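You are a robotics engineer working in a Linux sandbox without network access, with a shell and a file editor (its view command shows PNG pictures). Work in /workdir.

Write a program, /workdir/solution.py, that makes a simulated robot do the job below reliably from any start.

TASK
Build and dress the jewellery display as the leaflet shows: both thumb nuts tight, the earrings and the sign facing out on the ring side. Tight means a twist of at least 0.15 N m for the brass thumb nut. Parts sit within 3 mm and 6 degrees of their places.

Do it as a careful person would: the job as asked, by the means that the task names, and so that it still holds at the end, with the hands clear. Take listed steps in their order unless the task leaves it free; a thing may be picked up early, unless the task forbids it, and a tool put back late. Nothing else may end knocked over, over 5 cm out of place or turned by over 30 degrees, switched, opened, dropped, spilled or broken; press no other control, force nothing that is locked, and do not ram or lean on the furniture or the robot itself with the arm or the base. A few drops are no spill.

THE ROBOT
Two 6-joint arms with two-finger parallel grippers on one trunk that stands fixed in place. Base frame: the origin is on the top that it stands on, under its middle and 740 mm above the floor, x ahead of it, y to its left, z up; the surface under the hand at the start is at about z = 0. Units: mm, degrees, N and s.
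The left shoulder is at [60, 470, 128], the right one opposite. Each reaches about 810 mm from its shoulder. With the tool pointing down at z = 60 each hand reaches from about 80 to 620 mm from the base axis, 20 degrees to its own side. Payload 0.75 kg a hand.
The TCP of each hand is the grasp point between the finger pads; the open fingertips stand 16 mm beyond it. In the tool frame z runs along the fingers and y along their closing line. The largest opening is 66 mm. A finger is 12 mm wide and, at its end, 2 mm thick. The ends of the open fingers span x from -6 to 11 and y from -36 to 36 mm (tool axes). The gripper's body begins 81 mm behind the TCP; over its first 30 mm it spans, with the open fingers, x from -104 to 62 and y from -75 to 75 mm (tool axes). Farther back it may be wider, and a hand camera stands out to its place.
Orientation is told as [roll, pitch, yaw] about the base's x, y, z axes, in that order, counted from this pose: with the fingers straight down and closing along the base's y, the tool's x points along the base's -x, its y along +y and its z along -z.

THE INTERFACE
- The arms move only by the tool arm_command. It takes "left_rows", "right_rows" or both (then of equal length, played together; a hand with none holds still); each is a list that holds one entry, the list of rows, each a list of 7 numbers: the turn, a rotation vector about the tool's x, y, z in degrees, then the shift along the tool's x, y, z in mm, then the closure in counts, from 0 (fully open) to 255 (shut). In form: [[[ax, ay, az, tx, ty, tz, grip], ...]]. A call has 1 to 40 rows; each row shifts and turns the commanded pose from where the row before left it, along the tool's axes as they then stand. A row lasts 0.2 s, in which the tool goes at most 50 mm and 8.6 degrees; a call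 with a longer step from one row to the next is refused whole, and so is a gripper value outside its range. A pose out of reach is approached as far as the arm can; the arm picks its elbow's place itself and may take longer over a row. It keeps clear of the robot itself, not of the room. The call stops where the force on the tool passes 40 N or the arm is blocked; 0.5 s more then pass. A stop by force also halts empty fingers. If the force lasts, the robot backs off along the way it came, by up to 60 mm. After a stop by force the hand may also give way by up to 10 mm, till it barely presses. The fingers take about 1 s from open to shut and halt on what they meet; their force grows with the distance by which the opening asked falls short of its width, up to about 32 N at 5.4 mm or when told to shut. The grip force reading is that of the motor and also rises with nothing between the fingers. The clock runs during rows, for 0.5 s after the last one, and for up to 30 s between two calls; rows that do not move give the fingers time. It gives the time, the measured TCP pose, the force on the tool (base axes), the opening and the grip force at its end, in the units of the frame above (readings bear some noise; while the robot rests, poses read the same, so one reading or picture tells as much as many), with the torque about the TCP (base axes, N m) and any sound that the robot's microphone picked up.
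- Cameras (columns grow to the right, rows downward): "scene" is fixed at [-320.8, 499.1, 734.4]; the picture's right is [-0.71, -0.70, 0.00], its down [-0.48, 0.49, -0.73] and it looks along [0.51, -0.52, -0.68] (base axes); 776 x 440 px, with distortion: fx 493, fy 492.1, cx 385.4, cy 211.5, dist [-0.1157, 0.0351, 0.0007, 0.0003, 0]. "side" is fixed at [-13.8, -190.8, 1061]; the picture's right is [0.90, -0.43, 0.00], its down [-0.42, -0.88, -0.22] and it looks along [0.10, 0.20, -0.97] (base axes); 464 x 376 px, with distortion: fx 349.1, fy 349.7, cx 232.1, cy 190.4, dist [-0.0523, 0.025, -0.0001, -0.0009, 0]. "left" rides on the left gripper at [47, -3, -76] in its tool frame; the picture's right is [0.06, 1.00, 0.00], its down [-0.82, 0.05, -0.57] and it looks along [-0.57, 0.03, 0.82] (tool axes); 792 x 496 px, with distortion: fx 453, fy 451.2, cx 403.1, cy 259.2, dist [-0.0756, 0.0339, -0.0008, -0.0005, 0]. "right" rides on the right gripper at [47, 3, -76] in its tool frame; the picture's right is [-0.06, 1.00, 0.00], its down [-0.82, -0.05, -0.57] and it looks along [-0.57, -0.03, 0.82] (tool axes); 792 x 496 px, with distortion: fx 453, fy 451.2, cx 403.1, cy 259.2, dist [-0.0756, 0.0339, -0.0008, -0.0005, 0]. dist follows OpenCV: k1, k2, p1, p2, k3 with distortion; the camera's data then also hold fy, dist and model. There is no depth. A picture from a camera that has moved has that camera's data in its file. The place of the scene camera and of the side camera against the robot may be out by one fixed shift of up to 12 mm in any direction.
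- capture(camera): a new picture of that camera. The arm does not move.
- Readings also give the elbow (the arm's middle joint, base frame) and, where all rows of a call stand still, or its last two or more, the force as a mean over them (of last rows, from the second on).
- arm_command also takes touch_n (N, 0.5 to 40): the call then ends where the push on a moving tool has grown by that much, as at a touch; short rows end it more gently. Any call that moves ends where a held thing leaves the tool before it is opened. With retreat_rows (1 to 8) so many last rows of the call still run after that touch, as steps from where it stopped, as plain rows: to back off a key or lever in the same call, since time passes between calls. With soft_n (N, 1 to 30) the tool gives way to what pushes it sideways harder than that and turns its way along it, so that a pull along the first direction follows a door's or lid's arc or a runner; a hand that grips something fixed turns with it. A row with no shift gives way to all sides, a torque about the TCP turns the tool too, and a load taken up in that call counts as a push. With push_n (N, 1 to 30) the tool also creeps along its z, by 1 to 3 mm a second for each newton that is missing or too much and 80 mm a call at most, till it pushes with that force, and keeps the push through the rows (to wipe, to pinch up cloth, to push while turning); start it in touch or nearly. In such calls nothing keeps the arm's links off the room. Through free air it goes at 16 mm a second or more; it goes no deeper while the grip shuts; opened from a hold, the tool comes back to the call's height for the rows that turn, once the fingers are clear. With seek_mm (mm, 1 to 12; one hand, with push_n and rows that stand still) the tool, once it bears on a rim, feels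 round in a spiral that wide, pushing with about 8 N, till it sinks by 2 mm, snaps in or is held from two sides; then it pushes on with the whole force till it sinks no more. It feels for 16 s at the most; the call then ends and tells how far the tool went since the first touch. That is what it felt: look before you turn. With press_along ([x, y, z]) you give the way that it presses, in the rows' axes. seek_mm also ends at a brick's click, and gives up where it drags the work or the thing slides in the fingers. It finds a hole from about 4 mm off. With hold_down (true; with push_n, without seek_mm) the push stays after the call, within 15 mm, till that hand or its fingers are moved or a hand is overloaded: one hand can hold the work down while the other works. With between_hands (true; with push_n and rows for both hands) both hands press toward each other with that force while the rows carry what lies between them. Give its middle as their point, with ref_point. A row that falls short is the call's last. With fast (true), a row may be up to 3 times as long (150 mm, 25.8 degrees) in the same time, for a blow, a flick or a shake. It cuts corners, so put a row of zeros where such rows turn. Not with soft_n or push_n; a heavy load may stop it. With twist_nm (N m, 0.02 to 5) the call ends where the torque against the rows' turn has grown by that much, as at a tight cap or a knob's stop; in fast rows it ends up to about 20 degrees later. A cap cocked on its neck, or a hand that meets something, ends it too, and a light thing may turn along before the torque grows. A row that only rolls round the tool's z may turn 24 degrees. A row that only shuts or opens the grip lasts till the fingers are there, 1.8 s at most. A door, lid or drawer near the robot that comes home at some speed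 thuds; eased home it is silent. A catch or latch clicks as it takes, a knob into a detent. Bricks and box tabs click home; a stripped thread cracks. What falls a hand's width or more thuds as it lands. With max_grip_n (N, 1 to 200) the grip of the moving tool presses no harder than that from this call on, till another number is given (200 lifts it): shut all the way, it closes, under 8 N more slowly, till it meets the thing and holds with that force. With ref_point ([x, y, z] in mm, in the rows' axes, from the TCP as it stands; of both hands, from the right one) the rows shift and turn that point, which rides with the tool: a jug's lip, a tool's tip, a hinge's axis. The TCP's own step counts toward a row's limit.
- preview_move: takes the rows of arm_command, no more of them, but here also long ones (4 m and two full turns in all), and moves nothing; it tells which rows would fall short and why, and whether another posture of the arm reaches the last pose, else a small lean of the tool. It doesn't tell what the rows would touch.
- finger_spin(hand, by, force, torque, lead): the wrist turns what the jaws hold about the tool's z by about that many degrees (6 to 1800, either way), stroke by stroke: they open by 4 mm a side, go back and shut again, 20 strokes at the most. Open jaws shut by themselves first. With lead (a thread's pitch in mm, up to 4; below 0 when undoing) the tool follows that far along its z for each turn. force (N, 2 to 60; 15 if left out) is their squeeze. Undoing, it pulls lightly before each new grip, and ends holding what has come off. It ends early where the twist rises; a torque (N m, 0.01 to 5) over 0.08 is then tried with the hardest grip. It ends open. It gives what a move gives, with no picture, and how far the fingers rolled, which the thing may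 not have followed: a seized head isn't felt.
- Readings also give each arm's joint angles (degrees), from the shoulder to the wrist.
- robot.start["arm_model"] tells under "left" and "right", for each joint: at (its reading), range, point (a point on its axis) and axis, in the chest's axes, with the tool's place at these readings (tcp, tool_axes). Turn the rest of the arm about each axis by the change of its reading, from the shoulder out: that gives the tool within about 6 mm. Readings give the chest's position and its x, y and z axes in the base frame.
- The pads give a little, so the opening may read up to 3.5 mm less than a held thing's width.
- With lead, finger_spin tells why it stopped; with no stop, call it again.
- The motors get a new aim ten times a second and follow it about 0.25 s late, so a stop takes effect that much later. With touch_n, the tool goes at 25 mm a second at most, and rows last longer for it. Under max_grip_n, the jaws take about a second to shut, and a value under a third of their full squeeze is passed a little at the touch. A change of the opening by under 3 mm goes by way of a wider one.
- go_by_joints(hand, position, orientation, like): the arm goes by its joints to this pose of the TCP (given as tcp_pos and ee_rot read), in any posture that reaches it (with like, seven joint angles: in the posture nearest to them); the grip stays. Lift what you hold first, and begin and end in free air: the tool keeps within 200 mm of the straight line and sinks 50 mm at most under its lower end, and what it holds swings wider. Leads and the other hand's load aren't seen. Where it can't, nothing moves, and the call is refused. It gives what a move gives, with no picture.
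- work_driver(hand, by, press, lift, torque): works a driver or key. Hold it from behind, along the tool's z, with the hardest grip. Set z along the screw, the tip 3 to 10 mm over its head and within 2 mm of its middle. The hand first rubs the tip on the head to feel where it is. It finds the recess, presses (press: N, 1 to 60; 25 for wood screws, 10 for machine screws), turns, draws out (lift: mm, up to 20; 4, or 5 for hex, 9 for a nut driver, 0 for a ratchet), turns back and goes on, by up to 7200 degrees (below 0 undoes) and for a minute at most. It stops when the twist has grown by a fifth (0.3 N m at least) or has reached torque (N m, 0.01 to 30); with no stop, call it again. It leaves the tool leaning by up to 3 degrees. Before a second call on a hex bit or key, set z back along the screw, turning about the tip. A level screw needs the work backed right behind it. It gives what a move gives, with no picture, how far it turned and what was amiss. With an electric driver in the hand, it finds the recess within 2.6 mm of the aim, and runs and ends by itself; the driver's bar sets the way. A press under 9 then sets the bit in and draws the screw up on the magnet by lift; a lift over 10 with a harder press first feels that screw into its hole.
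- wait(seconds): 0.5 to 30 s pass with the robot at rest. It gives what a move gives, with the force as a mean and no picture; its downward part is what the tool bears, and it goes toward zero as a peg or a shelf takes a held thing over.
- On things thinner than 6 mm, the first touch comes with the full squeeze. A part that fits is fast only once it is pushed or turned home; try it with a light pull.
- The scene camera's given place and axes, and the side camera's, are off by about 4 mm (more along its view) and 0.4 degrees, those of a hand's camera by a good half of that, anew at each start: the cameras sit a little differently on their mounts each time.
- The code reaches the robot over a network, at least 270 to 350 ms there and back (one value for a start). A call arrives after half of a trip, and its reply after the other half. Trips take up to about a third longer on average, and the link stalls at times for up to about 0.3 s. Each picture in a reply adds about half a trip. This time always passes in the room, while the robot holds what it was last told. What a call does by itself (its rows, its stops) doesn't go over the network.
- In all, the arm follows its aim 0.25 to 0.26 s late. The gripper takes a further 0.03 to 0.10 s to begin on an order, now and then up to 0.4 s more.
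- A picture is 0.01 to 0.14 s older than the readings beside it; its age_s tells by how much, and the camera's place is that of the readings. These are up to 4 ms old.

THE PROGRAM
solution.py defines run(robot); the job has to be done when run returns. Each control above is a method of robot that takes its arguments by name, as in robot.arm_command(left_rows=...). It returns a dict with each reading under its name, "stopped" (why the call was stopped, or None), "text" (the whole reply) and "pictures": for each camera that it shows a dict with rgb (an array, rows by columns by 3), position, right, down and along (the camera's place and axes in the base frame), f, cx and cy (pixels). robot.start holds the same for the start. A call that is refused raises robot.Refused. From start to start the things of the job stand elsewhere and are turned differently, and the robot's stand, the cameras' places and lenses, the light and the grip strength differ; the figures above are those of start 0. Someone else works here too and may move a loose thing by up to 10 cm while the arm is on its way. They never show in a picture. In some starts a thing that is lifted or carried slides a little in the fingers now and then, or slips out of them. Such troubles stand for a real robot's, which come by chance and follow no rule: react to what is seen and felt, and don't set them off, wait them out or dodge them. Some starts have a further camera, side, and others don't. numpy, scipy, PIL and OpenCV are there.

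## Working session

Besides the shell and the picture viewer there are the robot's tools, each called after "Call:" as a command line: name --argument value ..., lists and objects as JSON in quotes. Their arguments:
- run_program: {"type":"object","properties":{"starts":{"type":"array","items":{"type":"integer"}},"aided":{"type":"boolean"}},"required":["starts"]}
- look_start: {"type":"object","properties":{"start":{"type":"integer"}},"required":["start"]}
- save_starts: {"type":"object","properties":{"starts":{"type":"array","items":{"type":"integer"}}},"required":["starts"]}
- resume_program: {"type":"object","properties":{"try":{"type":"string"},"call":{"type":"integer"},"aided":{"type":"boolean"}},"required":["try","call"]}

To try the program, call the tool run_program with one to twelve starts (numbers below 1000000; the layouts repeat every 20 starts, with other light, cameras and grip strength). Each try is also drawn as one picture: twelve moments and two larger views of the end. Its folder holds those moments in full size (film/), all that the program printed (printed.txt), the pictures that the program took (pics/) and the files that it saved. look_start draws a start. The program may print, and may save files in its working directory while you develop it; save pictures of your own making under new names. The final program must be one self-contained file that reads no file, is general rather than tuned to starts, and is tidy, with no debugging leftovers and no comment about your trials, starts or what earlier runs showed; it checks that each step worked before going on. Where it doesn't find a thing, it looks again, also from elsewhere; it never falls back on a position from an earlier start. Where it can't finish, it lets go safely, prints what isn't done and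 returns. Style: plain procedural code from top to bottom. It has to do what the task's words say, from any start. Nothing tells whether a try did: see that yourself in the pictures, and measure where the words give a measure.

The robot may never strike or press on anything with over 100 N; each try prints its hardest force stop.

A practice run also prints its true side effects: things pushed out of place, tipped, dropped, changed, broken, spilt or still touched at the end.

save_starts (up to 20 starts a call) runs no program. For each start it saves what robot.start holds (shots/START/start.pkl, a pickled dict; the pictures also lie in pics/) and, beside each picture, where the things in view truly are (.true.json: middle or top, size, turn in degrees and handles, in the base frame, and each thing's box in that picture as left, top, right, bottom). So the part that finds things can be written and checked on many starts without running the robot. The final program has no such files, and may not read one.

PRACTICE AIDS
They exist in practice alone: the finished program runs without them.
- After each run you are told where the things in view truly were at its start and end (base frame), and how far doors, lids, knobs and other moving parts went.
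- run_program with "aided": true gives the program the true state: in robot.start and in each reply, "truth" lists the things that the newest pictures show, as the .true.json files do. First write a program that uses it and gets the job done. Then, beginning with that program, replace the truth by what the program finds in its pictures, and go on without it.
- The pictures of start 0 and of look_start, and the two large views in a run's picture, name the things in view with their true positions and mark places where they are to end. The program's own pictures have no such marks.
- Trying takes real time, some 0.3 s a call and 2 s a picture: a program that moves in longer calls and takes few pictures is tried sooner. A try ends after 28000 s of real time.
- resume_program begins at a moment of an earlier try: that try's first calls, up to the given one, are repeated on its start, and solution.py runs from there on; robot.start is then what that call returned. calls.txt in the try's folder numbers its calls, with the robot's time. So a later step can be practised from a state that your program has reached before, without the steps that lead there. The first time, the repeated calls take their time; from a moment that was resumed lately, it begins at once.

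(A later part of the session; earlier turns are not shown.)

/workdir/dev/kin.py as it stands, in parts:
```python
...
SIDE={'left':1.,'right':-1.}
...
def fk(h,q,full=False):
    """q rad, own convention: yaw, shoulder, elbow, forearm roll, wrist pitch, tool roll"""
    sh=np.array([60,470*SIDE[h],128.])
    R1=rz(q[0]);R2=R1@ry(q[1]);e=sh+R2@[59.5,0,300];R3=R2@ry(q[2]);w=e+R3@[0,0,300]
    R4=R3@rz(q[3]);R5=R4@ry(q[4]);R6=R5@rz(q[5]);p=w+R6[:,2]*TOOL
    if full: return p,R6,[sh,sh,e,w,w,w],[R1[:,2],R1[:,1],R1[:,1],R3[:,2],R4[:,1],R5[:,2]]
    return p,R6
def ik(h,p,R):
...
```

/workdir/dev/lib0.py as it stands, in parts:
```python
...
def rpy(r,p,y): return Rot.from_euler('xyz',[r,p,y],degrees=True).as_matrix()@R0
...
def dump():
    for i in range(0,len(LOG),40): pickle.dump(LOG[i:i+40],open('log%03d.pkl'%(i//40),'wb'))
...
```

View /workdir/v/a.png

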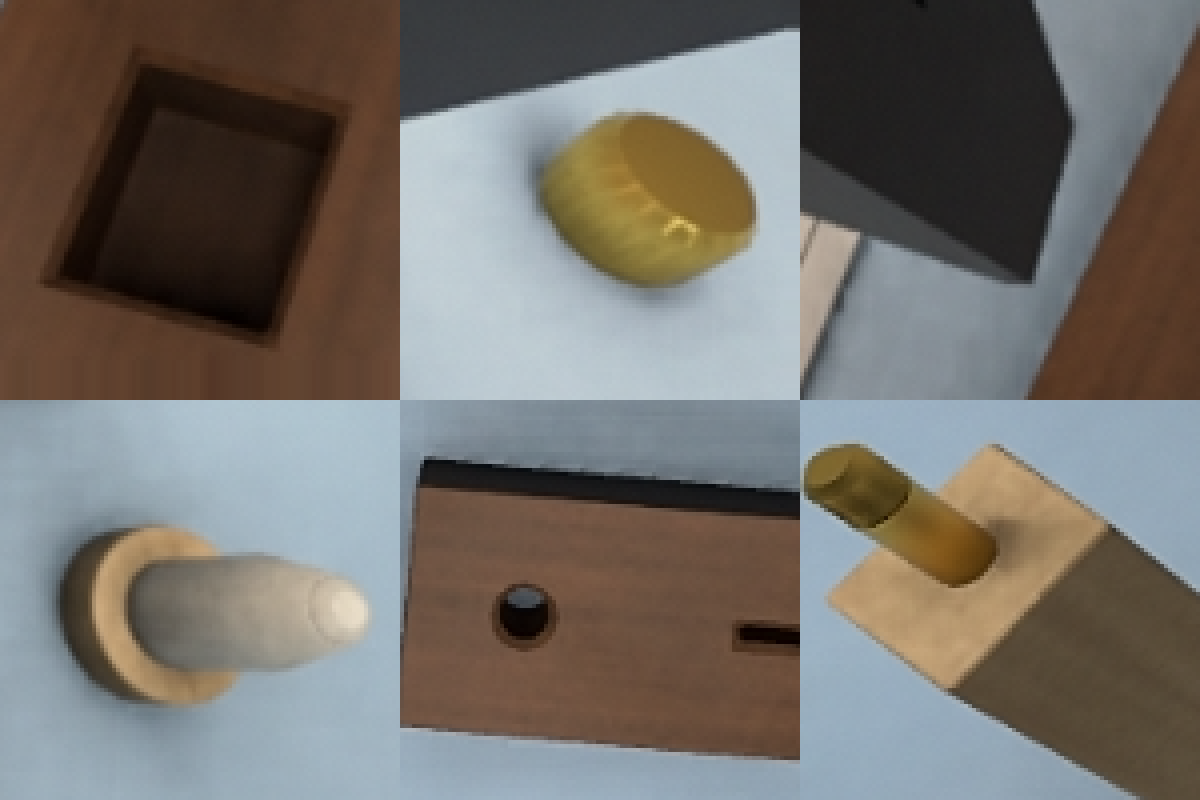

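```bash
cd /workdir; cat > dev/vis0.py <<'E'
import numpy as np,cv2,pickle,glob
from scipy.spatial.transform import Rotation as Rot
np.set_printoptions(suppress=True,linewidth=200,precision=2)
def load(run):
    L=[]
    for f in sorted(glob.glob(f'/workdir/runs/{run}/log*.pkl')): L+=pickle.load(open(f,'rb'))
    return L
def frame(R=np.eye(3),p=(0,0,0)):
    T=np.eye(4);T[:3,:3]=R;T[:3,3]=p;return T
def rz(a): c,s=np.cos(a),np.sin(a); return np.array([[c,-s,0],[s,c,0],[0,0,1]])
inv=np.linalg.inv
def app(T,P): return np.asarray(P,float)@T[:3,:3].T+T[:3,3]
def mkpic(c):
    rgb=c['rgb']
    if rgb.ndim<3: rgb=cv2.imdecode(rgb,1)[:,:,::-1]
    R=Rot.from_matrix(np.array([c['right'],c['down'],c['along']]).T).as_matrix()
    return dict(c,rgb=np.ascontiguousarray(rgb),im=rgb.astype(np.float32),T=frame(R,c['position']))
def proj(c,Pc):
    x=Pc[...,0]/Pc[...,2];y=Pc[...,1]/Pc[...,2];k1,k2,p1,p2,k3=c['dist'];r=np.minimum(x*x+y*y,2)
    g=1+k1*r+k2*r*r
    return np.stack([c['f']*(x*g+2*p1*x*y+p2*(r+2*x*x))+c['cx'],c['fy']*(y*g+p1*(r+2*y*y)+2*p2*x*y)+c['cy']],-1)
def rays(c,uv):
    K=np.array([[c['f'],0,c['cx']],[0,c['fy'],c['cy']],[0,0,1]])
    n=cv2.undistortPoints(np.asarray(uv,float).reshape(-1,1,2),K,np.array(c['dist'],float)).reshape(-1,2)
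    return np.c_[n,np.ones(len(n))]
def samp(im,uv):
    return cv2.remap(im,uv[...,0].astype(np.float32),uv[...,1].astype(np.float32),cv2.INTER_LINEAR,borderMode=cv2.BORDER_REPLICATE)
def box_edges(lo,hi,eye,step):
    lo=np.array(lo,float);hi=np.array(hi,float);P=[];D=[];O=[];K=[]
    for a in range(3):
        b,c=(a+1)%3,(a+2)%3
        for sb in(-1,1):
            for sc in(-1,1):
                vb=hi[b] if sb>0 else lo[b];vc=hi[c] if sc>0 else lo[c]
                fb=(eye[b]-vb)*sb>0;fc=(eye[c]-vc)*sc>0
                if fb==fc: continue
                n=max(2,int((hi[a]-lo[a])/step))
                p=np.zeros((n,3));p[:,a]=lo[a]+(np.arange(n)+.5)/n*(hi[a]-lo[a]);p[:,b]=vb;p[:,c]=vc
                d=np.zeros((n,3));d[:,a]=1;o=np.zeros((n,3));o[:,b]=sb;o[:,c]=sc
                P.append(p);D.append(d);O.append(o)
    return np.vstack(P),np.vstack(D),np.vstack(O)
def twist(x): return frame(Rot.from_rotvec(x[3:],degrees=True).as_matrix(),x[:3])
def untwist(T): return np.r_[T[:3,3],Rot.from_matrix(T[:3,:3]).as_rotvec(degrees=True)]
E
cat > dev/a1.py <<'E'
from vis0 import *
import sys
def fingers(pics):
    m=np.max([p['rgb'].max(2) for p in pics],0)<95
    return cv2.dilate(m.astype(np.uint8),np.ones((9,9),np.uint8))
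def fitbase(c,T,fm,draw=None):
    im=c['im'];s=im.sum(2)+30
    table=np.clip(((im[...,2]-im[...,0])/s-.01)/.03,0,1)*(s>230)
    wood=np.clip(((im[...,0]-im[...,2])/s-.04)/.05,0,1)
    for rng in[50,50,30,30,20,12,12,6,4,4,4]:
        P,D,O=box_edges([-135,-62,-26],[135,62,0],inv(T)[:3,3],3)
        uv=proj(c,app(T,P));t=proj(c,app(T,P+D*.1))-uv;t/=np.linalg.norm(t,axis=1)[:,None];n=t[:,::-1]*[1,-1]
        n*=np.sign(((proj(c,app(T,P+O*.1))-uv)*n).sum(1))[:,None]
        ok=(uv>4).all(1)&(uv<[787,491]).all(1)&(samp(fm,uv[None])[0]==0)
        P,uv,n=P[ok],uv[ok],n[ok]
        if len(P)<30: return None
        if rng>4:
            k=np.arange(-rng-8,rng+9.);q=uv[:,None]+k[None,:,None]*n[:,None];v=samp(table.astype(np.float32),q);f=samp(fm,q)
            cs=np.cumsum(v,1);sc=(cs[:,16:]-2*cs[:,8:-8]+cs[:,:-16])/8*(f[:,8:-8]==0);kk=k[8:-8]+.5
            j=np.argmax(sc-.3*np.abs(kk)/rng,1);d=kk[j];w=(sc.max(1)>.5)*1.
        else:
            k=np.arange(-5,5.01,.25);v=samp(im,uv[:,None]+k[None,:,None]*n[:,None]).mean(2)
            g=v[:,4:]-v[:,:-4];kk=k[2:-2];gm=g.max(1,keepdims=True);ww=np.maximum(g-.5*gm,0)+1e-9;d=(ww*kk).sum(1)/ww.sum(1);w=(gm[:,0]>15)*1.
            w*=np.where(P[:,2]<-1,.3,1)
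        J=np.stack([((proj(c,app(T@twist(e*.01),P))-uv)*n).sum(1)*100 for e in np.eye(6)],1)
        x=np.zeros(6)
        for sig in np.geomspace(rng/2,max(rng/12,.35),6):
            ww=w/(1+((d-J@x)/sig)**2)**2
            H=J.T@(J*ww[:,None])/sig**2
            x=np.linalg.solve(H+np.diag([.01,.01,.05,.5,.5,.5])*(1 if rng>6 else .01),J.T@(ww*d)/sig**2)
        T=T@twist(x)
    r=d-J@x
    return T,np.sqrt(np.diag(inv(H+1e-6*np.eye(6)))),(np.abs(r[w>0])<.7).sum()/len(r),np.median(np.abs(r[w>0])),H
if __name__=='__main__':
  out=[]
  for run in['004_start0','004_start14','004_start25']:
    L=load(run);b=[t for t in L[0]['truth'] if 'base' in t['name']][0]
    B=frame(rz(np.radians(b['yaw'])),b['centre'][:2]+[26])
    for h in('left','right'):
        idx=[i for i,d in enumerate(L) if h in d['pictures'] and i]
        pics=[mkpic(L[i]['pictures'][h]) for i in idx];fm=fingers(pics)
        for i,c in zip(idx,pics):
            res=fitbase(c,inv(c['T'])@B,fm)
            if res is None: continue
            T,sd,fr,md,H=res
            Tc=B@inv(T)
            good=fr>.75 and sd.max()<.6
            if run=='004_start14' and h=='left': print(h,i,good,untwist(inv(c['T'])@Tc),sd.max().round(2),round(fr,2),round(md,2))
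            if good: out.append(dict(run=run,h=h,i=i,T=T,H=H,B=B,c={k:v for k,v in c.items() if k!='im'},r={k:v for k,v in L[i-1].items()},prev=[e for e in L[:i-1] if 'clock' in e][-1]))
  import collections;print(collections.Counter((o['run'],o['h']) for o in out))
  pickle.dump(out,open('cal.pkl','wb'))
E
cd dev; time python3 a1.py
```

```text
left 5 True [ 9.67  7.53 -2.93  1.76  1.94  5.86] 0.21 1.0 0.06
left 7 True [10.53  4.16 -7.51  5.14 -1.37  3.5 ] 0.16 0.98 0.08
left 9 True [11.74  6.48  2.63 -1.56  0.25  7.16] 0.17 0.99 0.07
left 11 True [ 6.06  7.62  4.01 -2.66  1.    5.95] 0.14 1.0 0.07
left 13 True [ 9.37  2.6  -8.03  4.98 -2.04  3.  ] 0.14 1.0 0.07
left 15 True [13.77  1.73 -6.16  5.17 -4.02  4.47] 0.09 0.97 0.08
left 17 True [13.22  3.8  -6.54  5.39 -2.75  5.  ] 0.21 1.0 0.08
left 19 True [ 7.37 -4.47 -3.72  4.4  -2.43  3.25] 0.15 0.76 0.16
left 21 True [12.2   8.87 -0.22  1.95  1.12  6.83] 0.42 1.0 0.06
left 23 True [10.27  7.82  2.53 -0.59  0.51  7.83] 0.6 1.0 0.07
left 26 True [ 4.4   4.41  0.1  -0.03  2.01  7.92] 0.42 0.88 0.11
left 28 True [-2.25  6.03  3.59 -4.34  0.28  4.39] 0.53 0.96 0.08
left 30 False [ 3.24  8.29  4.   -2.83  0.82  6.65] 810.89 1.0 0.08
left 32 True [12.43  7.01 -1.81  2.08  0.97  7.1 ] 0.15 0.98 0.09
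left 34 True [ 8.31  8.7   5.14 -2.65  0.17  6.69] 0.17 1.0 0.06
left 36 True [ 5.53  7.89  5.37 -4.12 -0.94  5.8 ] 0.16 0.91 0.07
left 38 True [11.07  3.94  2.4  -2.2   0.46  7.47] 0.12 0.97 0.08
left 40 True [ 9.1   8.19 -2.83  1.03  2.13  5.81] 0.11 1.0 0.06
left 42 True [12.15  4.67 -7.02  5.02 -1.13  4.84] 0.15 1.0 0.08
left 44 True [14.3   0.81 -6.01  4.89 -4.19  5.06] 0.09 1.0 0.08
left 47 False [11.33  3.62 -6.99  5.29 -4.36  1.95] 0.82 0.79 0.07
left 49 True [ 9.02  8.02 -1.27  0.79  1.87  6.9 ] 0.34 0.94 0.06
left 51 True [13.85  1.61 -7.15  5.02 -2.75  4.23] 0.12 1.0 0.07
left 53 False [ 0.94 15.27  3.8  -1.55 -0.08  7.49] 767.19 1.0 0.08
left 55 True [ 6.76  8.5   4.63 -1.45  1.18  7.07] 0.13 0.98 0.07
left 57 True [13.46  5.22  2.98 -1.44 -0.91  7.92] 0.28 0.95 0.09
left 59 False [ 2.38  7.96  4.26 -4.36 -0.63  5.44] 2.61 1.0 0.05
left 61 False [ 4.09  5.08  4.43 -4.03 -0.1   5.96] 1.85 1.0 0.04
left 63 True [ 9.78  6.58  1.45 -1.04  1.07  7.22] 0.34 1.0 0.06
left 65 True [14.51  2.32 -6.17  4.92 -3.22  5.53] 0.17 1.0 0.08
Counter({('004_start25', 'left'): 30, ('004_start14', 'right'): 28, ('004_start0', 'left'): 27, ('004_start14', 'left'): 25, ('004_start25', 'right'): 25, ('004_start0', 'right'): 7})
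real	0m9.160s
user	0m7.961s
sys	0m0.896s
```

```bash
cd /workdir/dev; cat > a2.py <<'E'
from vis0 import *
from kin import fk,ik,SIDE
from lib0 import rpy
from scipy.optimize import least_squares
out=pickle.load(open('cal.pkl','rb'))
def mount(h):
    s=SIDE[h]
    R=np.array([[.06*s,.9982,0],[-.817,.049*s,-.5746],[-.5736,.0345*s,.8184]]).T
    return frame(Rot.from_matrix(R).as_matrix(),[47.2,-3*s,-75.9])
def qof(o):
    h=o['h'];T=o['c']['T']@inv(mount(h));return T,ik(h,T[:3,3],T[:3,:3])
if __name__=='__main__':
  for run,h in[('004_start14','left'),('004_start14','right')]:
    print(run,h)
    for o in out:
        if (o['run'],o['h'])!=(run,h): continue
        Tr,q=qof(o);Tt=o['B']@inv(o['T'])@inv(mount(h))
        print(np.degrees(q).round(0),'world',(Tt[:3,3]-Tr[:3,3]).round(1),Rot.from_matrix(Tt[:3,:3]@Tr[:3,:3].T).as_rotvec(degrees=True).round(1),'tool',untwist(inv(Tr)@Tt).round(1))
E
python3 a2.py
```

```text
004_start14 left
[-62.  27.  60.   1. 105. -16.] world [11.2  7.1  6.1] [ 4.5 -1.3 -4.4] tool [-1.5 13.4 -5.5 -4.8  2.1  3.7]
[-56.  27.  58.   1. 105.  44.] world [10.3  6.1  4.7] [ 4.6 -0.9 -4.3] tool [ 8.5  8.5 -4.6 -0.6  5.2  3.6]
[-67.  16.  79.   5.  81. -52.] world [11.1 10.4  3.9] [ 4.5 -2.6 -5.2] tool [-8.2 13.1 -2.9 -4.4 -1.3  5.7]
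[-64.  13.  68.  -1.  98. -68.] world [10.9  9.7  3. ] [ 4.5 -2.2 -4.3] tool [-11.6   8.6  -3.5  -4.4  -2.4   4.3]
[-65.  30.  48.  10. 107.  53.] world [9.1 5.4 6.2] [ 5.  -1.4 -3.3] tool [ 9.7  6.1 -4.2  0.2  5.   3.6]
[-50.   4.  95.  -5.  74.  56.] world [9.9 7.9 1.1] [ 5.3 -1.2 -5.8] tool [ 9.9  7.6 -2.1  1.   5.1  6. ]
[-47.  10.  93. -10.  77.  44.] world [9.3 9.2 1.1] [ 4.6 -0.9 -6.3] tool [ 8.7  9.2 -3.4 -0.3  5.4  5.7]
[-37.   9.  82. -12.  95.  59.] world [ 3.7 11.2 -5.1] [ 3.4 -0.6 -4.9] tool [12.1  3.3  2.9  0.4  4.4  4.1]
[-58.   1.  89.  -3.  88. -17.] world [12.6  9.2  3. ] [ 5.  -1.7 -4.9] tool [-3.8 15.  -3.8 -4.7  2.2  4.9]
[-55.   5.  98.  -6.  72. -45.] world [ 9.8 11.1  1.2] [ 4.6 -1.7 -6.2] tool [-8.  12.2 -3.  -4.9 -0.3  6.1]
[-71.   6.  87.   9.  79. -31.] world [7.5 4.3 3.9] [ 5.8 -4.1 -4. ] tool [-3.4  8.4 -2.7 -6.2  0.3  5.3]
[ -74.   33.   45.   12.  108. -100.] world [10.7  4.5  6.9] [ 5.1 -1.7 -3. ] tool [-12.7  -0.9  -4.3  -3.   -4.2   3.4]
[-77.  -1.  95.  19.  83. -12.] world [12.   4.7  8.4] [ 5.5 -3.4 -3.7] tool [-1.1 14.8 -4.  -4.7  2.4  5.3]
[-69.   4.  88.   8.  84. -68.] world [12.6  9.4  5. ] [ 4.9 -2.7 -4.6] tool [-13.    9.7  -3.1  -4.1  -2.4   5.4]
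[-73.  14.  79.   9.  85. -91.] world [11.5  9.3  5.8] [ 4.7 -2.9 -4.6] tool [-14.6   5.1  -3.7  -2.8  -4.    5.3]
[-67.  -5.  99.   2.  78. -54.] world [ 9.4 11.   1.8] [ 4.7 -3.6 -5.1] tool [-6.8 12.6 -2.2 -4.8 -1.9  5.8]
[-65.  30.  60.   9. 107. -22.] world [11.   5.3  8.6] [ 4.7 -1.1 -4. ] tool [-3.  13.2 -6.4 -5.   1.3  3.5]
[-57.  22.  73.   0.  92.  34.] world [11.   7.2  4.6] [ 4.8 -1.1 -5.1] tool [ 7.7 10.7 -4.6 -1.6  5.1  4.6]
[-52.  -2. 104.  -3.  66.  52.] world [10.   8.4  0.9] [ 5.5 -1.6 -5.9] tool [10.2  8.  -1.7  0.8  4.9  6.6]
[-69.  22.  75.  11.  90. -25.] world [11.1  5.2  7.8] [ 5.3 -2.2 -4.4] tool [-4.2 12.9 -5.2 -5.4  1.1  4.6]
[-64.   8.  80.  12.  89.  50.] world [12.   5.5  5.9] [ 5.6 -1.7 -4. ] tool [10.4  9.6 -2.9  0.1  5.   5. ]
[-46.  -5.  94. -16.  85. -56.] world [ 9.1 11.7 -2. ] [ 4.6 -1.7 -5.5] tool [-11.1   9.7  -2.4  -5.1  -1.1   5.1]
[-70.   5.  99.  12.  62. -53.] world [10.6 10.1  3. ] [ 4.9 -3.6 -5.4] tool [-7.1 13.  -1.8 -3.9 -1.2  7. ]
[-60.   9.  86.   1.  85. -43.] world [10.2  9.9  3.7] [ 4.8 -2.2 -5.2] tool [-7.  12.4 -3.6 -5.1 -0.7  5.3]
[-55.   7.  98.  -0.  68.  42.] world [10.7  8.2  2.4] [ 5.2 -1.5 -6. ] tool [ 9.2  9.8 -2.6 -0.2  4.9  6.4]
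004_start14 right
[ 60.  31.  58.   8.  81. -61.] world [ 2.4 -8.5  0.4] [-0.9  2.9 -1. ] tool [ 8.2  2.1 -2.3 -2.6 -0.6  1.6]
[ 74.  43.  27. -12. 113.  32.] world [ 7.2 -5.3  2.1] [-1.9  3.3 -1.5] tool [-2.4 -8.9 -0.3 -0.5  3.9  0.7]
[ 75.  25.  73. -16.  73.  96.] world [ 7.5 -7.5 -0.6] [-1.8  3.2 -2.7] tool [-9.2 -5.   2.1  3.4  2.   2.3]
[ 60.  48.  30.   8. 104. -30.] world [ 3.2 -8.6  2.1] [-1.   2.7 -0.6] tool [ 8.6 -2.5 -2.8 -2.7  0.8  0.9]
[ 72.  20.  61.  -1.  87. 105.] world [ 7.3 -5.3  1.4] [-1.8  3.4 -1.4] tool [-9.  -0.1 -1.8  3.3  1.5  1.9]
[ 53.  31.  56.  16.  93. -19.] world [ 1.7 -7.2  3. ] [-0.5  2.9 -0.7] tool [ 6.2 -2.8 -4.3 -2.6  1.1  1.2]
[ 60.  48.  25.   4. 106. -62.] world [ 0.4 -6.4 -2.4] [-0.8  2.5 -0.7] tool [ 5.7  3.1  2.1 -2.5 -0.7  0.8]
[ 80.  13.  78. -11.  72. 115.] world [ 0.1 -9.4 -7. ] [-1.6  0.6 -1.8] tool [-4.9 -9.8  4.3  1.8 -0.9  1.5]
[57. 11. 85. 15. 67. 59.] world [ 2.8 -6.2 -0. ] [-0.6  2.9 -1. ] tool [-3.3 -5.4 -2.4  0.8  2.3  2.1]
[ 66.  35.  50.  -6.  92. -52.] world [ 2.5 -8.9 -0.2] [-1.2  2.7 -1.4] tool [ 9.1  1.8  0.5 -3.  -0.1  1.3]
[ 68.  20.  62.  -9.  89. -47.] world [ 2.1 -9.  -1.7] [-1.1  2.6 -1.4] tool [ 9.1  2.2  1.3 -2.9  0.2  1.4]
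[ 76.  32.  46. -11. 102.  19.] world [ 1.7 -5.8 -0.6] [-1.9  1.9 -1.7] tool [ 3.8 -4.6  1.2 -0.4  3.   1.2]
[ 79.  41.  42. -18.  94.  64.] world [ 5.7 -9.5 -2.2] [-1.4  2.1 -1.7] tool [ -2.4 -10.3   3.9   1.3   2.5   1.1]
[ 77.  23.  70. -16.  81.  27.] world [ 2.4 -7.2 -1.9] [-1.9  1.9 -2.4] tool [ 4.6 -5.9  2.2  0.2  3.1  1.8]
[ 64.  37.  36. -11. 111. -68.] world [ 1.7 -8.5  0.2] [-1.   2.6 -1.1] tool [ 7.6  3.9  1.2 -2.8 -0.8  0.6]
[ 55.  22.  73.  14.  77. -37.] world [ 1.3 -7.2  1.6] [-0.5  3.  -1.1] tool [ 6.6 -1.1 -3.4 -2.6  0.4  1.8]
[ 61.  29.  54.   1.  93. -40.] world [ 1.8 -8.1  0.5] [-0.9  2.7 -1.1] tool [ 8.3 -0.2 -0.9 -2.8  0.4  1.2]
[67. 16. 86. -2. 66. 72.] world [ 4.7 -7.8 -0.4] [-1.2  3.1 -1.9] tool [-5.3 -7.4 -0.6  1.7  2.6  2.4]
[ 60.  13.  75.   3.  82. -29.] world [ 0.9 -7.9 -0.6] [-0.8  2.9 -1.2] tool [ 7.9 -1.  -0.8 -2.6  0.9  1.6]
[70. 19. 65. -1. 86. 72.] world [ 2.7 -6.2 -0.1] [-1.6  2.4 -1.3] tool [-3.  -6.  -0.7  1.8  2.1  1.6]
[33. 10. 87. 43. 85. 31.] world [ 1.7 -5.9  5.7] [ 1.1  2.7 -0.2] tool [ 1.2 -1.4 -8.2 -1.3  2.3  1.2]
[ 76.  29.  61. -20.  93. -25.] world [ 3.5 -9.7 -2.1] [-1.4  2.3 -2.1] tool [ 9.6 -0.8  4.2 -2.8  1.5  1.2]
[ 52.  33.  40.  14. 116.  -6.] world [ 1.7 -8.3  3.3] [-0.5  2.6 -0.3] tool [ 7.  -4.4 -3.8 -2.1  1.6  0.5]
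[ 66.   6.  85.  -8.  77. -29.] world [ 1.7 -9.6 -2.6] [-0.9  2.8 -1.7] tool [10.  -0.1  1.6 -2.7  1.   1.8]
[74.  8. 79. -6. 72. 90.] world [ 1.8 -6.1 -2.3] [-1.8  2.1 -1.8] tool [-3.1 -6.   0.6  2.5  0.9  1.9]
[72. 21. 58. -6. 95. 60.] world [ 1.8 -5.7  0. ] [-1.8  2.2 -1.4] tool [-0.7 -5.9 -0.1  1.5  2.5  1.3]
[42. 19. 74. 30. 88.  3.] world [ 0.6 -6.5  4.7] [ 0.3  2.8 -0.4] tool [ 3.8 -2.6 -6.6 -2.   1.6  1.2]
[53. 34. 48. 20. 98.  3.] world [ 2.5 -7.6  3.4] [-0.5  2.8 -0.4] tool [ 4.5 -5.  -5.4 -1.9  1.8  1. ]
```

```bash
cd /workdir/dev; cat > a3.py <<'E'
from a2 import *
def grav(h,q):
    p,R,pts,ax=fk(h,q,True)
    sh,e,w=pts[0],pts[2],pts[3]
    ms=[(0.8,sh+(e-sh)*.65,1),(0.75,e+(w-e)*.6,2),(0.9,w+R[:,2]*90,4)]
    return np.array([sum(np.cross(c-pts[j],[0,0,-9.81*m])@ax[j] for m,c,l in ms if j<=l)/1000 for j in range(6)])
def run(O,use,verbose=False):
    h=O[0]['h']
    D=[]
    for o in O:
        Tr,q=qof(o);pr=o['prev'];qp=ik(h,np.array(pr[h+'_tcp_pos']),rpy(*pr[h+'_ee_rot']))
        D.append((q,grav(h,q),np.clip(np.degrees(q-qp)/2,-1,1),o['T']))
    def res(x,raw=False):
        r=[]
        B=O[0]['B']@twist(np.array([x[24],x[25],0,0,0,x[26]]))
        for q,g,d,T in D:
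            qq=q+np.radians(x[:6]+x[6:12]*g+x[12:18]*d+x[27:33]*np.tanh(g/.03)+x[33:39]*(q-[-SIDE[h],.3,1.2,0,1.5,0]))
            p,R=fk(h,qq);Tm=frame(R,p)@twist(x[18:24])
            Tm=frame(p=[60,470*SIDE[h],0])@twist(x[39:45])@frame(p=[-60,-470*SIDE[h],0])@Tm
            Tt=B@inv(T)@inv(mount(h))
            r.append(np.r_[Tt[:3,3]-Tm[:3,3],3*Rot.from_matrix(Tt[:3,:3]@Tm[:3,:3].T).as_rotvec(degrees=True)])
            if raw:
                Tt=Tt@inv(twist(x[18:24]))
                r[-1]=np.r_[r[-1],np.degrees(ik(h,Tt[:3,3],Tt[:3,:3])-qq),d,g[3:5]]
        if raw: return np.array(r)
        return np.r_[np.ravel(r)/.5,x/sd]
    sd=np.r_[[4]*6,[2 if 'g' in use else 1e-3]*6,[1 if 'b' in use else 1e-3]*6,[2,2,2,.3,.3,.3],[.4,.4,.3],[1 if 's' in use else 1e-3]*6,[2 if 'k' in use else 1e-3]*6,np.array([3,3,3,1,1,1])*(1 if 'm' in use else 1e-3)]
    s=least_squares(res,np.zeros(45),loss='soft_l1',x_scale=sd,max_nfev=12)
    r=res(s.x,True)
    print(use,'rms',np.sqrt((r[:,:6]**2).mean(0)),'med',np.median(np.abs(r[:,:6])).round(2),'off',s.x[:6],'mount',s.x[18:24])
    for k,sl in dict(g=slice(6,12),b=slice(12,18),s=slice(27,33),k=slice(33,39),m=slice(39,45)).items():
        if k in use and len(use)>1: print('     ',k,s.x[sl])
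    if verbose: print(r[:,6:])
if __name__=='__main__':
  for rn,h in[('004_start14','left'),('004_start14','right'),('004_start25','left')]:
    O=[o for o in out if (o['run'],o['h'])==(rn,h)]
    print(rn,h)
    for use in['','g','gb','gbskm']: run(O,use,verbose=(use=='g' and rn=='004_start25'))
E
python3 a3.py
```

```text
004_start14 left
 rms [1.72 2.19 2.02 0.92 1.06 0.78] med 0.77 off [-0.22  1.61 -2.49  4.19  3.9   4.72] mount [-0.63  1.12 -0.89  0.02  0.06  0.03]
g rms [1.72 2.82 2.11 0.94 0.97 1.65] med 1.05 off [-0.08  1.52 -0.69  4.17  4.06  4.43] mount [-0.3   0.35 -0.32 -0.01  0.02  0.02]
gb rms [1.72 2.65 1.87 1.24 0.99 0.86] med 0.73 off [-0.19  2.93 -0.96  4.17  4.1   4.89] mount [-0.51  0.79 -0.49  0.01  0.04  0.03]
      g [ 0.   -0.23 -0.42 -0.04  0.08 -0.  ]
      b [ 0.09  0.01  0.02  0.09 -0.02  0.07]
gbskm rms [1.62 2.25 1.49 1.26 0.98 1.5 ] med 0.83 off [-0.13  1.   -0.59  4.07  3.87  4.46] mount [-0.27  0.31 -0.27 -0.01  0.02  0.03]
      g [-0.    0.02 -0.42 -0.04  0.05 -0.  ]
      b [ 0.09 -0.06 -0.04 -0.01 -0.03  0.1 ]
      s [-0.    0.06 -0.04 -0.06  0.16  0.  ]
      k [ 0.03 -0.31  0.31  0.05 -0.05  0.11]
      m [ 0.58 -0.3   0.53  0.11  0.14 -0.01]
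004_start14 rightTraceback (most recent call last):
  File "/workdir/dev/a3.py", line 38, in <module>
    for use in['','g','gb','gbskm']: run(O,use,verbose=(use=='g' and rn=='004_start25'))
                                     ~~~^^^^^^^^^^^^^^^^^^^^^^^^^^^^^^^^^^^^^^^^^^^^^^^^
  File "/workdir/dev/a3.py", line 29, in run
    r=res(s.x,True)
  File "/workdir/dev/a3.py", line 24, in res
    r[-1]=np.r_[r[-1],np.degrees(ik(h,Tt[:3,3],Tt[:3,:3])-qq),d,g[3:5]]
                                 ~~~~~~~~~~~~~~~~~~~~~~~~^~~
TypeError: unsupported operand type(s) for -: 'NoneType' and 'float'
```

```bash
cd /workdir/dev; python3 - <<'E'
s=open('a3.py').read()
s=s.replace("""    s=least_squares(res,np.zeros(45),loss='soft_l1',x_scale=sd,max_nfev=12)
""","""    x=np.zeros(45)
    for it in range(4):
        r0=res(x);J=np.stack([(res(x+e*1e-4)-r0)*1e4 for e in np.eye(45)],1);dx=np.zeros(45);w=np.ones(len(r0))
        for k in range(15):
            dx=-np.linalg.solve(J.T@(J*w[:,None]),J.T@(w*r0));rr=(r0+J@dx)[:-45].reshape(-1,6)
            w[:-45]=np.repeat(1/(1+(rr**2).mean(1)/3),6)
        x=x+dx
    class s: pass
    s.x=x
""")
s=s.replace("np.degrees(ik(h,Tt[:3,3],Tt[:3,:3])-qq)","jres(h,qq,r[-1])")
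s=s.replace("def run(","""def jres(h,q,r):
    p,R,pts,ax=fk(h,q,True)
    J=np.array([np.r_[np.cross(a,p-c)*np.pi/180,3*a] for a,c in zip(ax,pts)]).T
    return np.linalg.solve(J,r)
def run(""")
open('a3.py','w').write(s)
E
python3 a3.py
```

```text
004_start14 left
 rms [1.82 1.35 1.69 0.95 1.04 0.62] med 0.47 off [-0.3   1.22 -1.1   4.22  3.03  4.05] mount [-0.7   1.89 -5.82  0.2   0.04  0.02]
g rms [1.86 1.32 1.33 0.98 1.08 0.61] med 0.32 off [-0.29  2.27 -4.15  4.2   2.9   4.12] mount [-0.68  1.98 -7.36  0.21  0.02  0.02]
gb rms [1.86 1.31 1.33 0.99 1.08 0.61] med 0.34 off [-0.29  2.27 -4.08  4.2   2.91  4.12] mount [-0.68  1.99 -7.33  0.21  0.02  0.02]
      g [ 0.   -0.11  0.72 -1.15 -0.64  0.  ]
      b [-0.   -0.01  0.   -0.01 -0.01  0.  ]
gbskm rms [1.78 1.31 1.3  0.97 1.07 0.65] med 0.27 off [-0.75  2.8  -2.53  4.21  2.7   3.79] mount [-0.23  1.83 -6.14  0.19 -0.01  0.02]
      g [ 0.   -0.28  0.56 -0.1  -0.08  0.  ]
      b [ 0.03 -0.01 -0.    0.02  0.    0.02]
      s [ 0.    0.18 -0.16  0.01 -0.05  0.  ]
      k [-0.39  1.22  0.06 -0.07  0.1  -0.05]
      m [ 5.31 -1.71  1.53 -0.08 -0.02 -0.05]
004_start14 right
 rms [1.68 1.16 1.34 0.56 1.41 0.44] med 0.39 off [-1.47  0.22 -0.16  1.97  2.16  0.03] mount [ 0.03  0.87 -1.54  0.06 -0.04  0.  ]
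g rms [1.68 1.16 1.31 0.52 1.38 0.46] med 0.34 off [-1.45  0.57 -0.93  1.94  2.14 -0.01] mount [ 0.06  0.77 -2.4   0.07 -0.07 -0.  ]
gb rms [1.68 1.15 1.31 0.54 1.38 0.45] med 0.36 off [-1.45  0.63 -0.91  1.94  2.15  0.01] mount [ 0.06  0.8  -2.44  0.07 -0.07  0.  ]
      g [ 0.   -0.03  0.17 -0.48 -0.63  0.  ]
      b [-0.01  0.02  0.02  0.   -0.02  0.02]
gbskm rms [1.67 1.04 1.27 0.53 1.35 0.36] med 0.33 off [-1.4   1.73 -0.88  1.92  2.37 -0.  ] mount [ 0.09  1.05  0.08  0.1  -0.04 -0.  ]
      g [ 0.   -0.14  0.24 -0.45 -0.42  0.  ]
      b [-0.02  0.   -0.02 -0.01 -0.03 -0.01]
      s [ 0.    0.11 -0.05 -0.04  0.01  0.  ]
      k [ 0.29  0.9   0.22 -0.65  0.05  0.09]
      m [ 1.99  4.03 -0.23  0.91 -0.42 -0.09]
004_start25 left
 rms [2.05 0.93 1.25 0.57 1.66 0.35] med 0.27 off [ 0.4   0.38 -0.11 -0.06  1.03  0.07] mount [ 0.58  0.5  -0.51 -0.21  0.03  0.  ]
g rms [2.05 0.89 1.21 0.58 1.64 0.35] med 0.28 off [ 0.4   0.42 -2.05 -0.06  1.02  0.09] mount [ 0.59  0.53 -0.87 -0.21  0.05  0.  ]
[[ 0.11 -0.32  0.58 -0.1  -0.46  0.21 -1.    1.   -1.    1.   -1.   -1.   -0.07  0.07]
 [-0.06  0.67 -1.15  0.05  0.77 -0.05  1.    0.46 -1.   -1.    1.   -1.    0.02  0.04]
 [ 0.01  0.05 -0.15  0.01  0.1  -0.01  1.   -1.    1.   -1.   -1.    1.    0.08  0.08]
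 [ 0.03  0.11 -0.29  0.04  0.29 -0.04  0.84  1.   -1.   -1.    1.   -1.    0.13 -0.02]
 [-0.01  0.   -0.05  0.01  0.05 -0.03  1.    0.61 -1.   -1.    1.    1.    0.16 -0.07]
 [ 0.69  1.81 -3.08 -0.78  2.39  0.45 -1.   -1.    1.    1.   -1.   -1.    0.04  0.03]
 [-0.11  0.03 -0.04  0.16  0.01 -0.17  0.82  1.    1.   -1.   -1.   -1.    0.08  0.04]
 [-1.09 -1.87  3.79  1.44 -2.94 -1.38 -1.    0.1  -1.    1.    1.    1.   -0.11  0.11]
 [ 0.08  0.19 -0.31 -0.04  0.17  0.1   1.    1.   -1.   -1.    1.   -1.   -0.05 -0.03]
 [-0.91  0.37 -0.24  0.79  0.47 -1.32 -1.   -1.    1.    1.   -1.    1.   -0.24  0.08]
 [-0.02 -0.12  0.25  0.04 -0.16 -0.05  1.    1.   -1.   -1.    1.   -1.   -0.11  0.08]
 [ 0.04 -0.06  0.18  0.02 -0.11  0.04 -1.    1.   -1.    0.69  1.   -1.   -0.12  0.05]
 [-0.68 -0.88  1.55  0.72 -1.21 -0.71  1.   -1.    1.   -1.   -1.    1.   -0.01  0.1 ]
 [-0.04  0.18 -0.37  0.04  0.27 -0.01  1.    1.   -1.    0.12  1.    1.   -0.01 -0.09]
 [ 0.03  0.08 -0.1   0.01  0.07 -0.    1.   -1.    1.   -1.   -1.    1.    0.06  0.15]
 [ 0.13  1.6  -2.96 -0.23  2.14  0.27 -1.    1.   -1.    1.    1.   -1.   -0.17 -0.08]
 [ 0.04 -0.03  0.08 -0.1  -0.07  0.09  1.   -1.    1.   -0.34 -1.    1.   -0.16  0.06]
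 [ 0.16  0.17 -0.3  -0.25  0.29  0.16 -1.   -1.    1.    0.75 -1.   -1.   -0.16  0.11]
 [-0.3   0.1  -0.22  0.27  0.06 -0.39  1.   -1.   -1.   -1.    1.    1.    0.22  0.06]
 [ 0.17 -0.06  0.17 -0.19 -0.22  0.2  -1.    1.    1.    1.   -1.    1.   -0.12  0.21]
 [-0.01 -0.39  0.64  0.01 -0.44  0.04 -0.01  1.   -1.    0.26  1.   -1.   -0.14 -0.06]
 [-0.15 -0.17  0.26  0.18 -0.28 -0.05  1.   -1.    1.   -1.    0.32  1.    0.18  0.01]
 [-0.12 -0.26  0.44  0.16 -0.37 -0.06 -1.   -0.07  1.    1.   -1.    1.   -0.01 -0.01]
 [ 0.12  0.02 -0.02 -0.08  0.07  0.12  1.   -1.    1.   -0.89 -1.    1.    0.01  0.08]
 [ 0.01 -0.25  0.28 -0.1  -0.12 -0.   -1.   -1.    1.    1.   -1.   -1.   -0.16  0.2 ]
 [-1.28 -1.57  3.06  1.44 -2.43 -1.52  1.   -0.76 -1.   -1.    1.    1.   -0.07  0.1 ]
 [ 0.05  0.21 -0.41 -0.02  0.26  0.14 -0.91  1.   -1.   -0.1   1.   -1.   -0.06  0.01]
 [-0.06  0.26 -0.46  0.13  0.25 -0.17  1.   -1.    1.   -1.   -1.    1.    0.15  0.18]
 [-0.03 -0.07 -0.03  0.02  0.02  0.   -1.   -1.   -0.3   1.    1.   -1.    0.03  0.16]
 [-0.08  0.2  -0.39  0.09  0.27 -0.22  1.    1.    1.   -1.   -0.79  1.    0.22  0.04]]
gb rms [2.04 0.88 1.2  0.6  1.63 0.35] med 0.29 off [ 0.42  0.54 -2.06 -0.07  0.99  0.1 ] mount [ 0.69  0.54 -1.24 -0.2   0.03  0.  ]
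      g [ 0.   -0.    0.47 -0.72 -0.19  0.  ]
      b [-0.04  0.01 -0.   -0.06  0.01 -0.02]
gbskm rms [2.03 0.86 1.13 0.58 1.66 0.35] med 0.24 off [ 0.4  -0.06 -0.31 -0.27  0.89  0.05] mount [ 0.73  0.51  0.15 -0.16  0.04  0.  ]
      g [ 0.    0.04  0.15 -0.42 -0.21  0.  ]
      b [-0.02  0.    0.01 -0.04  0.03  0.  ]
      s [ 0.   -0.   -0.02 -0.01  0.02  0.  ]
      k [ 0.06 -0.19 -0.05 -0.22 -0.1  -0.01]
      m [ 2.3  -0.93  0.97  0.11 -0.23  0.03]
```

```bash
cd /workdir/dev; cat > a4.py <<'E'
from a2 import *
O=[o for o in out if (o['run'],o['h'])==('004_start25','left')]
ims=[]
for k in(5,7,9,25):
    o=O[k];c=o['c'];im=c['rgb'][:,:,::-1].copy();T=o['T']
    P,D,N=box_edges([-135,-62,-26],[135,62,0],inv(T)[:3,3],3)
    for u in proj(c,app(T,P)): cv2.circle(im,tuple((u*16).astype(int)),12,(0,255,0),-1,16,4)
    for u in proj(c,app(inv(c['T'])@o['B'],P)): cv2.circle(im,tuple((u*16).astype(int)),12,(0,0,255),-1,16,4)
    ims.append(im[::-1,::-1]); print(np.sqrt(np.diag(inv(o['H']))))
cv2.imwrite('../v/a.png',np.vstack([np.hstack(ims[:2]),np.hstack(ims[2:])]))
E
python3 a4.py
```

```text
[0.04 0.16 0.27 0.49 0.07 0.03]
[0.23 0.14 0.22 0.2  0.14 0.11]
[0.11 0.1  0.11 0.09 0.08 0.07]
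[0.07 0.08 0.33 0.28 0.1  0.07]
```

View /workdir/v/a.png

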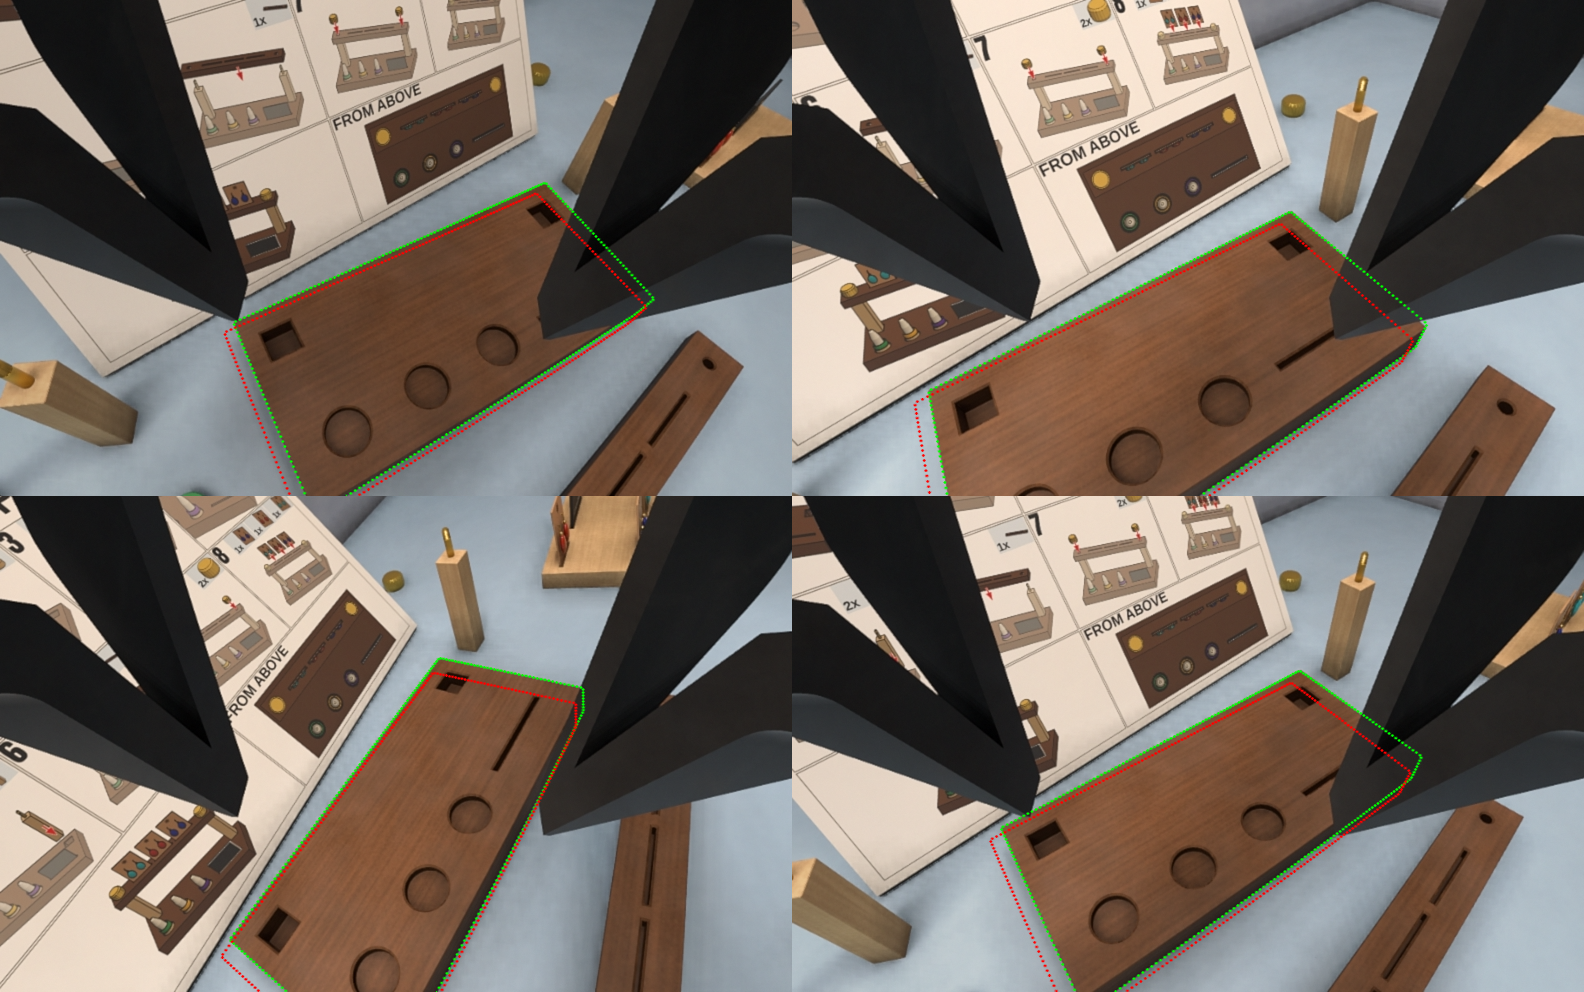

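```bash
cd /workdir/dev; python3 - <<'E'
s=open('a1.py').read()
s=s.replace("np.median(np.abs(r[w>0])),H\n","np.median(np.abs(r[w>0])),(H,P[w>0],(uv+d[:,None]*n)[w>0],n[w>0])\n").replace("H=H,","H=H[0],E=H[1:],")
open('a1.py','w').write(s)
E
python3 a1.py | tail -1; cat > a5.py <<'E'
from a3 import *
def run(O,use,verbose=False):
    h=O[0]['h'];D=[]
    for o in O:
        Tr,q=qof(o);pr=o['prev'];qp=ik(h,np.array(pr[h+'_tcp_pos']),rpy(*pr[h+'_ee_rot']))
        D.append((q,grav(h,q),np.clip(np.degrees(q-qp)/2,-1,1),o))
    N=50
    def res(x):
        r=[]
        B=O[0]['B']@twist(np.array([x[24],x[25],0,0,0,x[26]]))
        for q,g,d,o in D:
            qq=q+np.radians(x[:6]+x[6:12]*g+x[12:18]*d+x[27:33]*np.tanh(g/.03)+x[33:39]*(q-[-SIDE[h],.3,1.2,0,1.5,0]))
            p,R=fk(h,qq);Tm=frame(R,p)@twist(x[18:24])
            Tm=frame(p=[60,470*SIDE[h],0])@twist(x[39:45])@frame(p=[-60,-470*SIDE[h],0])@Tm
            P,uv,n=o['E'];P=P*[1+x[45]/270,1+x[46]/124,1+x[47]/26]
            c=dict(o['c']);c['f']*=1+x[49]/100;c['fy']*=1+x[49]/100
            r.append(((proj(c,app(inv(Tm@mount(h))@B,P))-uv)*n).sum(1)+x[48])
        return r
    sd=np.r_[[4]*6,[2 if 'g' in use else 1e-4]*6,[1 if 'b' in use else 1e-4]*6,[2,2,2,.3,.3,.3],[.4,.4,.3],[1 if 's' in use else 1e-4]*6,[2 if 'k' in use else 1e-4]*6,np.array([3,3,3,1,1,1])*(1 if 'm' in use else 1e-4),1e-4,1e-4,3,.5,1 if 'f' in use else 1e-4]
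    x=np.zeros(N);f=lambda x:np.concatenate(res(x))
    for it,sg in enumerate([20,5,1,.5,.5]):
        r0=f(x);J=np.stack([(f(x+e*1e-4)-r0)*1e4 if s>2e-4 else r0*0 for e,s in zip(np.eye(N),sd)],1);dx=np.zeros(N)
        for k in range(8):
            w=1/(1+((r0+J@dx)/sg)**2)
            dx=-np.linalg.solve(J.T@(J*w[:,None])+np.diag(sd**-2.),J.T@(w*r0)+x/sd**2)
        x=x+dx
    r=res(x)
    print(use,'med px',np.median(np.abs(f(x))).round(3),'off',x[:6],'mount',x[18:24],'B',x[24:27],'dims',x[45:])
    for k,sl in dict(g=slice(6,12),b=slice(12,18),s=slice(27,33),k=slice(33,39),m=slice(39,45)).items():
        if k in use: print('     ',k,x[sl])
    if verbose: print(np.array([np.median(np.abs(a)) for a in r]))
    return x
if __name__=='__main__':
  for rn,h in[('004_start14','left'),('004_start14','right'),('004_start25','left'),('004_start0','left')]:
    O=[o for o in out if (o['run'],o['h'])==(rn,h)]
    print(rn,h)
    for use in['','g','gbsf']: run(O,use,verbose=(use=='g'))
E
time python3 a5.py
```

```text
Counter({('004_start25', 'left'): 30, ('004_start14', 'right'): 28, ('004_start0', 'left'): 27, ('004_start14', 'left'): 25, ('004_start25', 'right'): 25, ('004_start0', 'right'): 7})
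004_start14 left
 med px 0.232 off [-0.3   0.39 -0.03  4.07  2.89  3.37] mount [-0.88  2.02 -5.38  0.29  0.15  0.02] B [-5.58 -3.59  1.3 ] dims [ 0.    0.   -3.72 -0.03  0.  ]
g med px 0.201 off [-0.32  1.99 -1.3   4.11  2.91  3.51] mount [-1.09  2.18 -6.52  0.31  0.1   0.02] B [-1.92 -1.41  1.14] dims [ 0.    0.   -2.42 -0.17  0.  ]
      g [ 0.   -0.12  0.1  -0.88 -0.24  0.  ]
[0.42 0.29 0.21 0.1  0.14 0.1  0.42 0.61 0.18 0.22 0.19 0.15 0.32 0.1  0.55 0.32 0.17 0.15 0.15 0.17 0.15 0.32 0.13 0.21 0.15]
gbsf med px 0.173 off [-0.3   1.79 -1.68  4.07  2.88  3.5 ] mount [-0.72  2.07 -7.01  0.29  0.16  0.02] B [-1.7  -1.29  1.19] dims [ 0.    0.   -2.26 -0.3   0.42]
      g [ 0.   -0.11  0.22 -0.75 -0.12  0.  ]
      b [-0.01  0.    0.03  0.01  0.04 -0.02]
      s [ 0.    0.11 -0.1  -0.01 -0.01  0.  ]
004_start14 right
 med px 0.161 off [-1.49 -0.27  0.27  2.    2.11  0.34] mount [-0.6   0.63  0.94 -0.05 -0.    0.  ] B [ 1.51 -0.73 -0.43] dims [ 0.    0.   -2.89 -0.19  0.  ]
g med px 0.149 off [-1.48 -0.17 -0.43  1.98  2.1   0.31] mount [-0.61  0.67  0.2  -0.03  0.01  0.  ] B [ 1.13 -0.56 -0.38] dims [ 0.    0.   -3.02 -0.11  0.  ]
      g [ 0.    0.    0.15 -0.17 -0.21  0.  ]
[0.14 0.1  0.09 0.33 0.15 0.14 0.23 0.13 0.25 0.24 0.1  0.14 0.26 0.1  0.16 0.12 0.33 0.14 0.22 0.24 0.08 0.18 0.08 0.12 0.24 0.12 0.14 0.07]
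gbsf med px 0.133 off [-1.47 -0.17 -0.24  1.97  2.08  0.32] mount [-0.4   0.69  0.1  -0.03  0.    0.  ] B [ 0.97 -0.49 -0.39] dims [ 0.    0.   -2.91 -0.19  0.17]
      g [ 0.    0.    0.11 -0.23 -0.18  0.  ]
      b [ 0.   -0.01 -0.01  0.01 -0.01 -0.  ]
      s [ 0.   -0.01 -0.01  0.02 -0.    0.  ]
004_start25 left
 med px 0.165 off [ 0.56  0.12  0.2  -0.24  1.04 -0.05] mount [ 0.51  0.24  0.47 -0.24  0.04 -0.  ] B [-1.7  -1.69  0.4 ] dims [ 0.    0.   -2.96 -0.17  0.  ]
g med px 0.162 off [ 0.55  0.58 -0.2  -0.24  1.03 -0.02] mount [ 0.49  0.22 -0.73 -0.23  0.04 -0.  ] B [-1.04 -1.06  0.36] dims [ 0.    0.   -3.06 -0.16  0.  ]
      g [ 0.   -0.02  0.05 -0.4  -0.17  0.  ]
[0.14 0.09 0.18 0.19 0.17 0.31 0.1  0.41 0.09 0.07 0.15 0.12 0.12 0.19 0.2  0.2  0.16 0.21 0.13 0.1  0.1  0.13 0.17 0.13 0.14 0.11 0.11 0.2  0.21 0.3 ]
gbsf med px 0.142 off [ 0.56  0.61 -0.01 -0.25  0.98 -0.01] mount [ 0.87  0.27 -1.66 -0.21  0.04 -0.  ] B [-1.06 -1.08  0.35] dims [ 0.    0.   -2.93 -0.21  0.27]
      g [ 0.   -0.03  0.01 -0.72 -0.24  0.  ]
      b [-0.01  0.   -0.   -0.02  0.01  0.01]
      s [ 0.    0.04 -0.    0.03  0.02  0.  ]
004_start0 left
 med px 0.217 off [ 1.71 -0.48 -0.11 -4.11  1.03 -1.2 ] mount [-0.91 -1.26  0.9   0.37 -0.08 -0.01] B [1.33 0.55 0.23] dims [ 0.    0.   -2.24 -0.06  0.  ]
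g med px 0.217 off [ 1.71 -0.59  0.14 -4.11  1.04 -1.2 ] mount [-0.91 -1.29  1.37  0.37 -0.08 -0.01] B [1.16 0.47 0.24] dims [ 0.    0.   -2.27 -0.06  0.  ]
      g [ 0.    0.   -0.05  0.13  0.14  0.  ]
[0.13 0.26 0.18 0.15 0.25 0.19 0.17 0.26 0.27 0.22 0.2  0.15 0.18 0.17 0.49 0.26 0.21 0.16 0.31 0.33 0.16 0.26 0.15 0.25 0.14 0.46 0.23]
gbsf med px 0.201 off [ 1.72 -0.62  0.33 -4.11  0.99 -1.17] mount [-0.98 -1.29  1.45  0.36 -0.06 -0.01] B [1.08 0.44 0.23] dims [ 0.    0.   -2.39 -0.05 -0.03]
      g [ 0.    0.01 -0.08 -0.    0.23  0.  ]
      b [-0.01 -0.    0.   -0.02  0.01 -0.  ]
      s [ 0.   -0.04  0.02  0.02 -0.01  0.  ]
real	0m10.369s
user	0m16.483s
sys	0m0.146s
```

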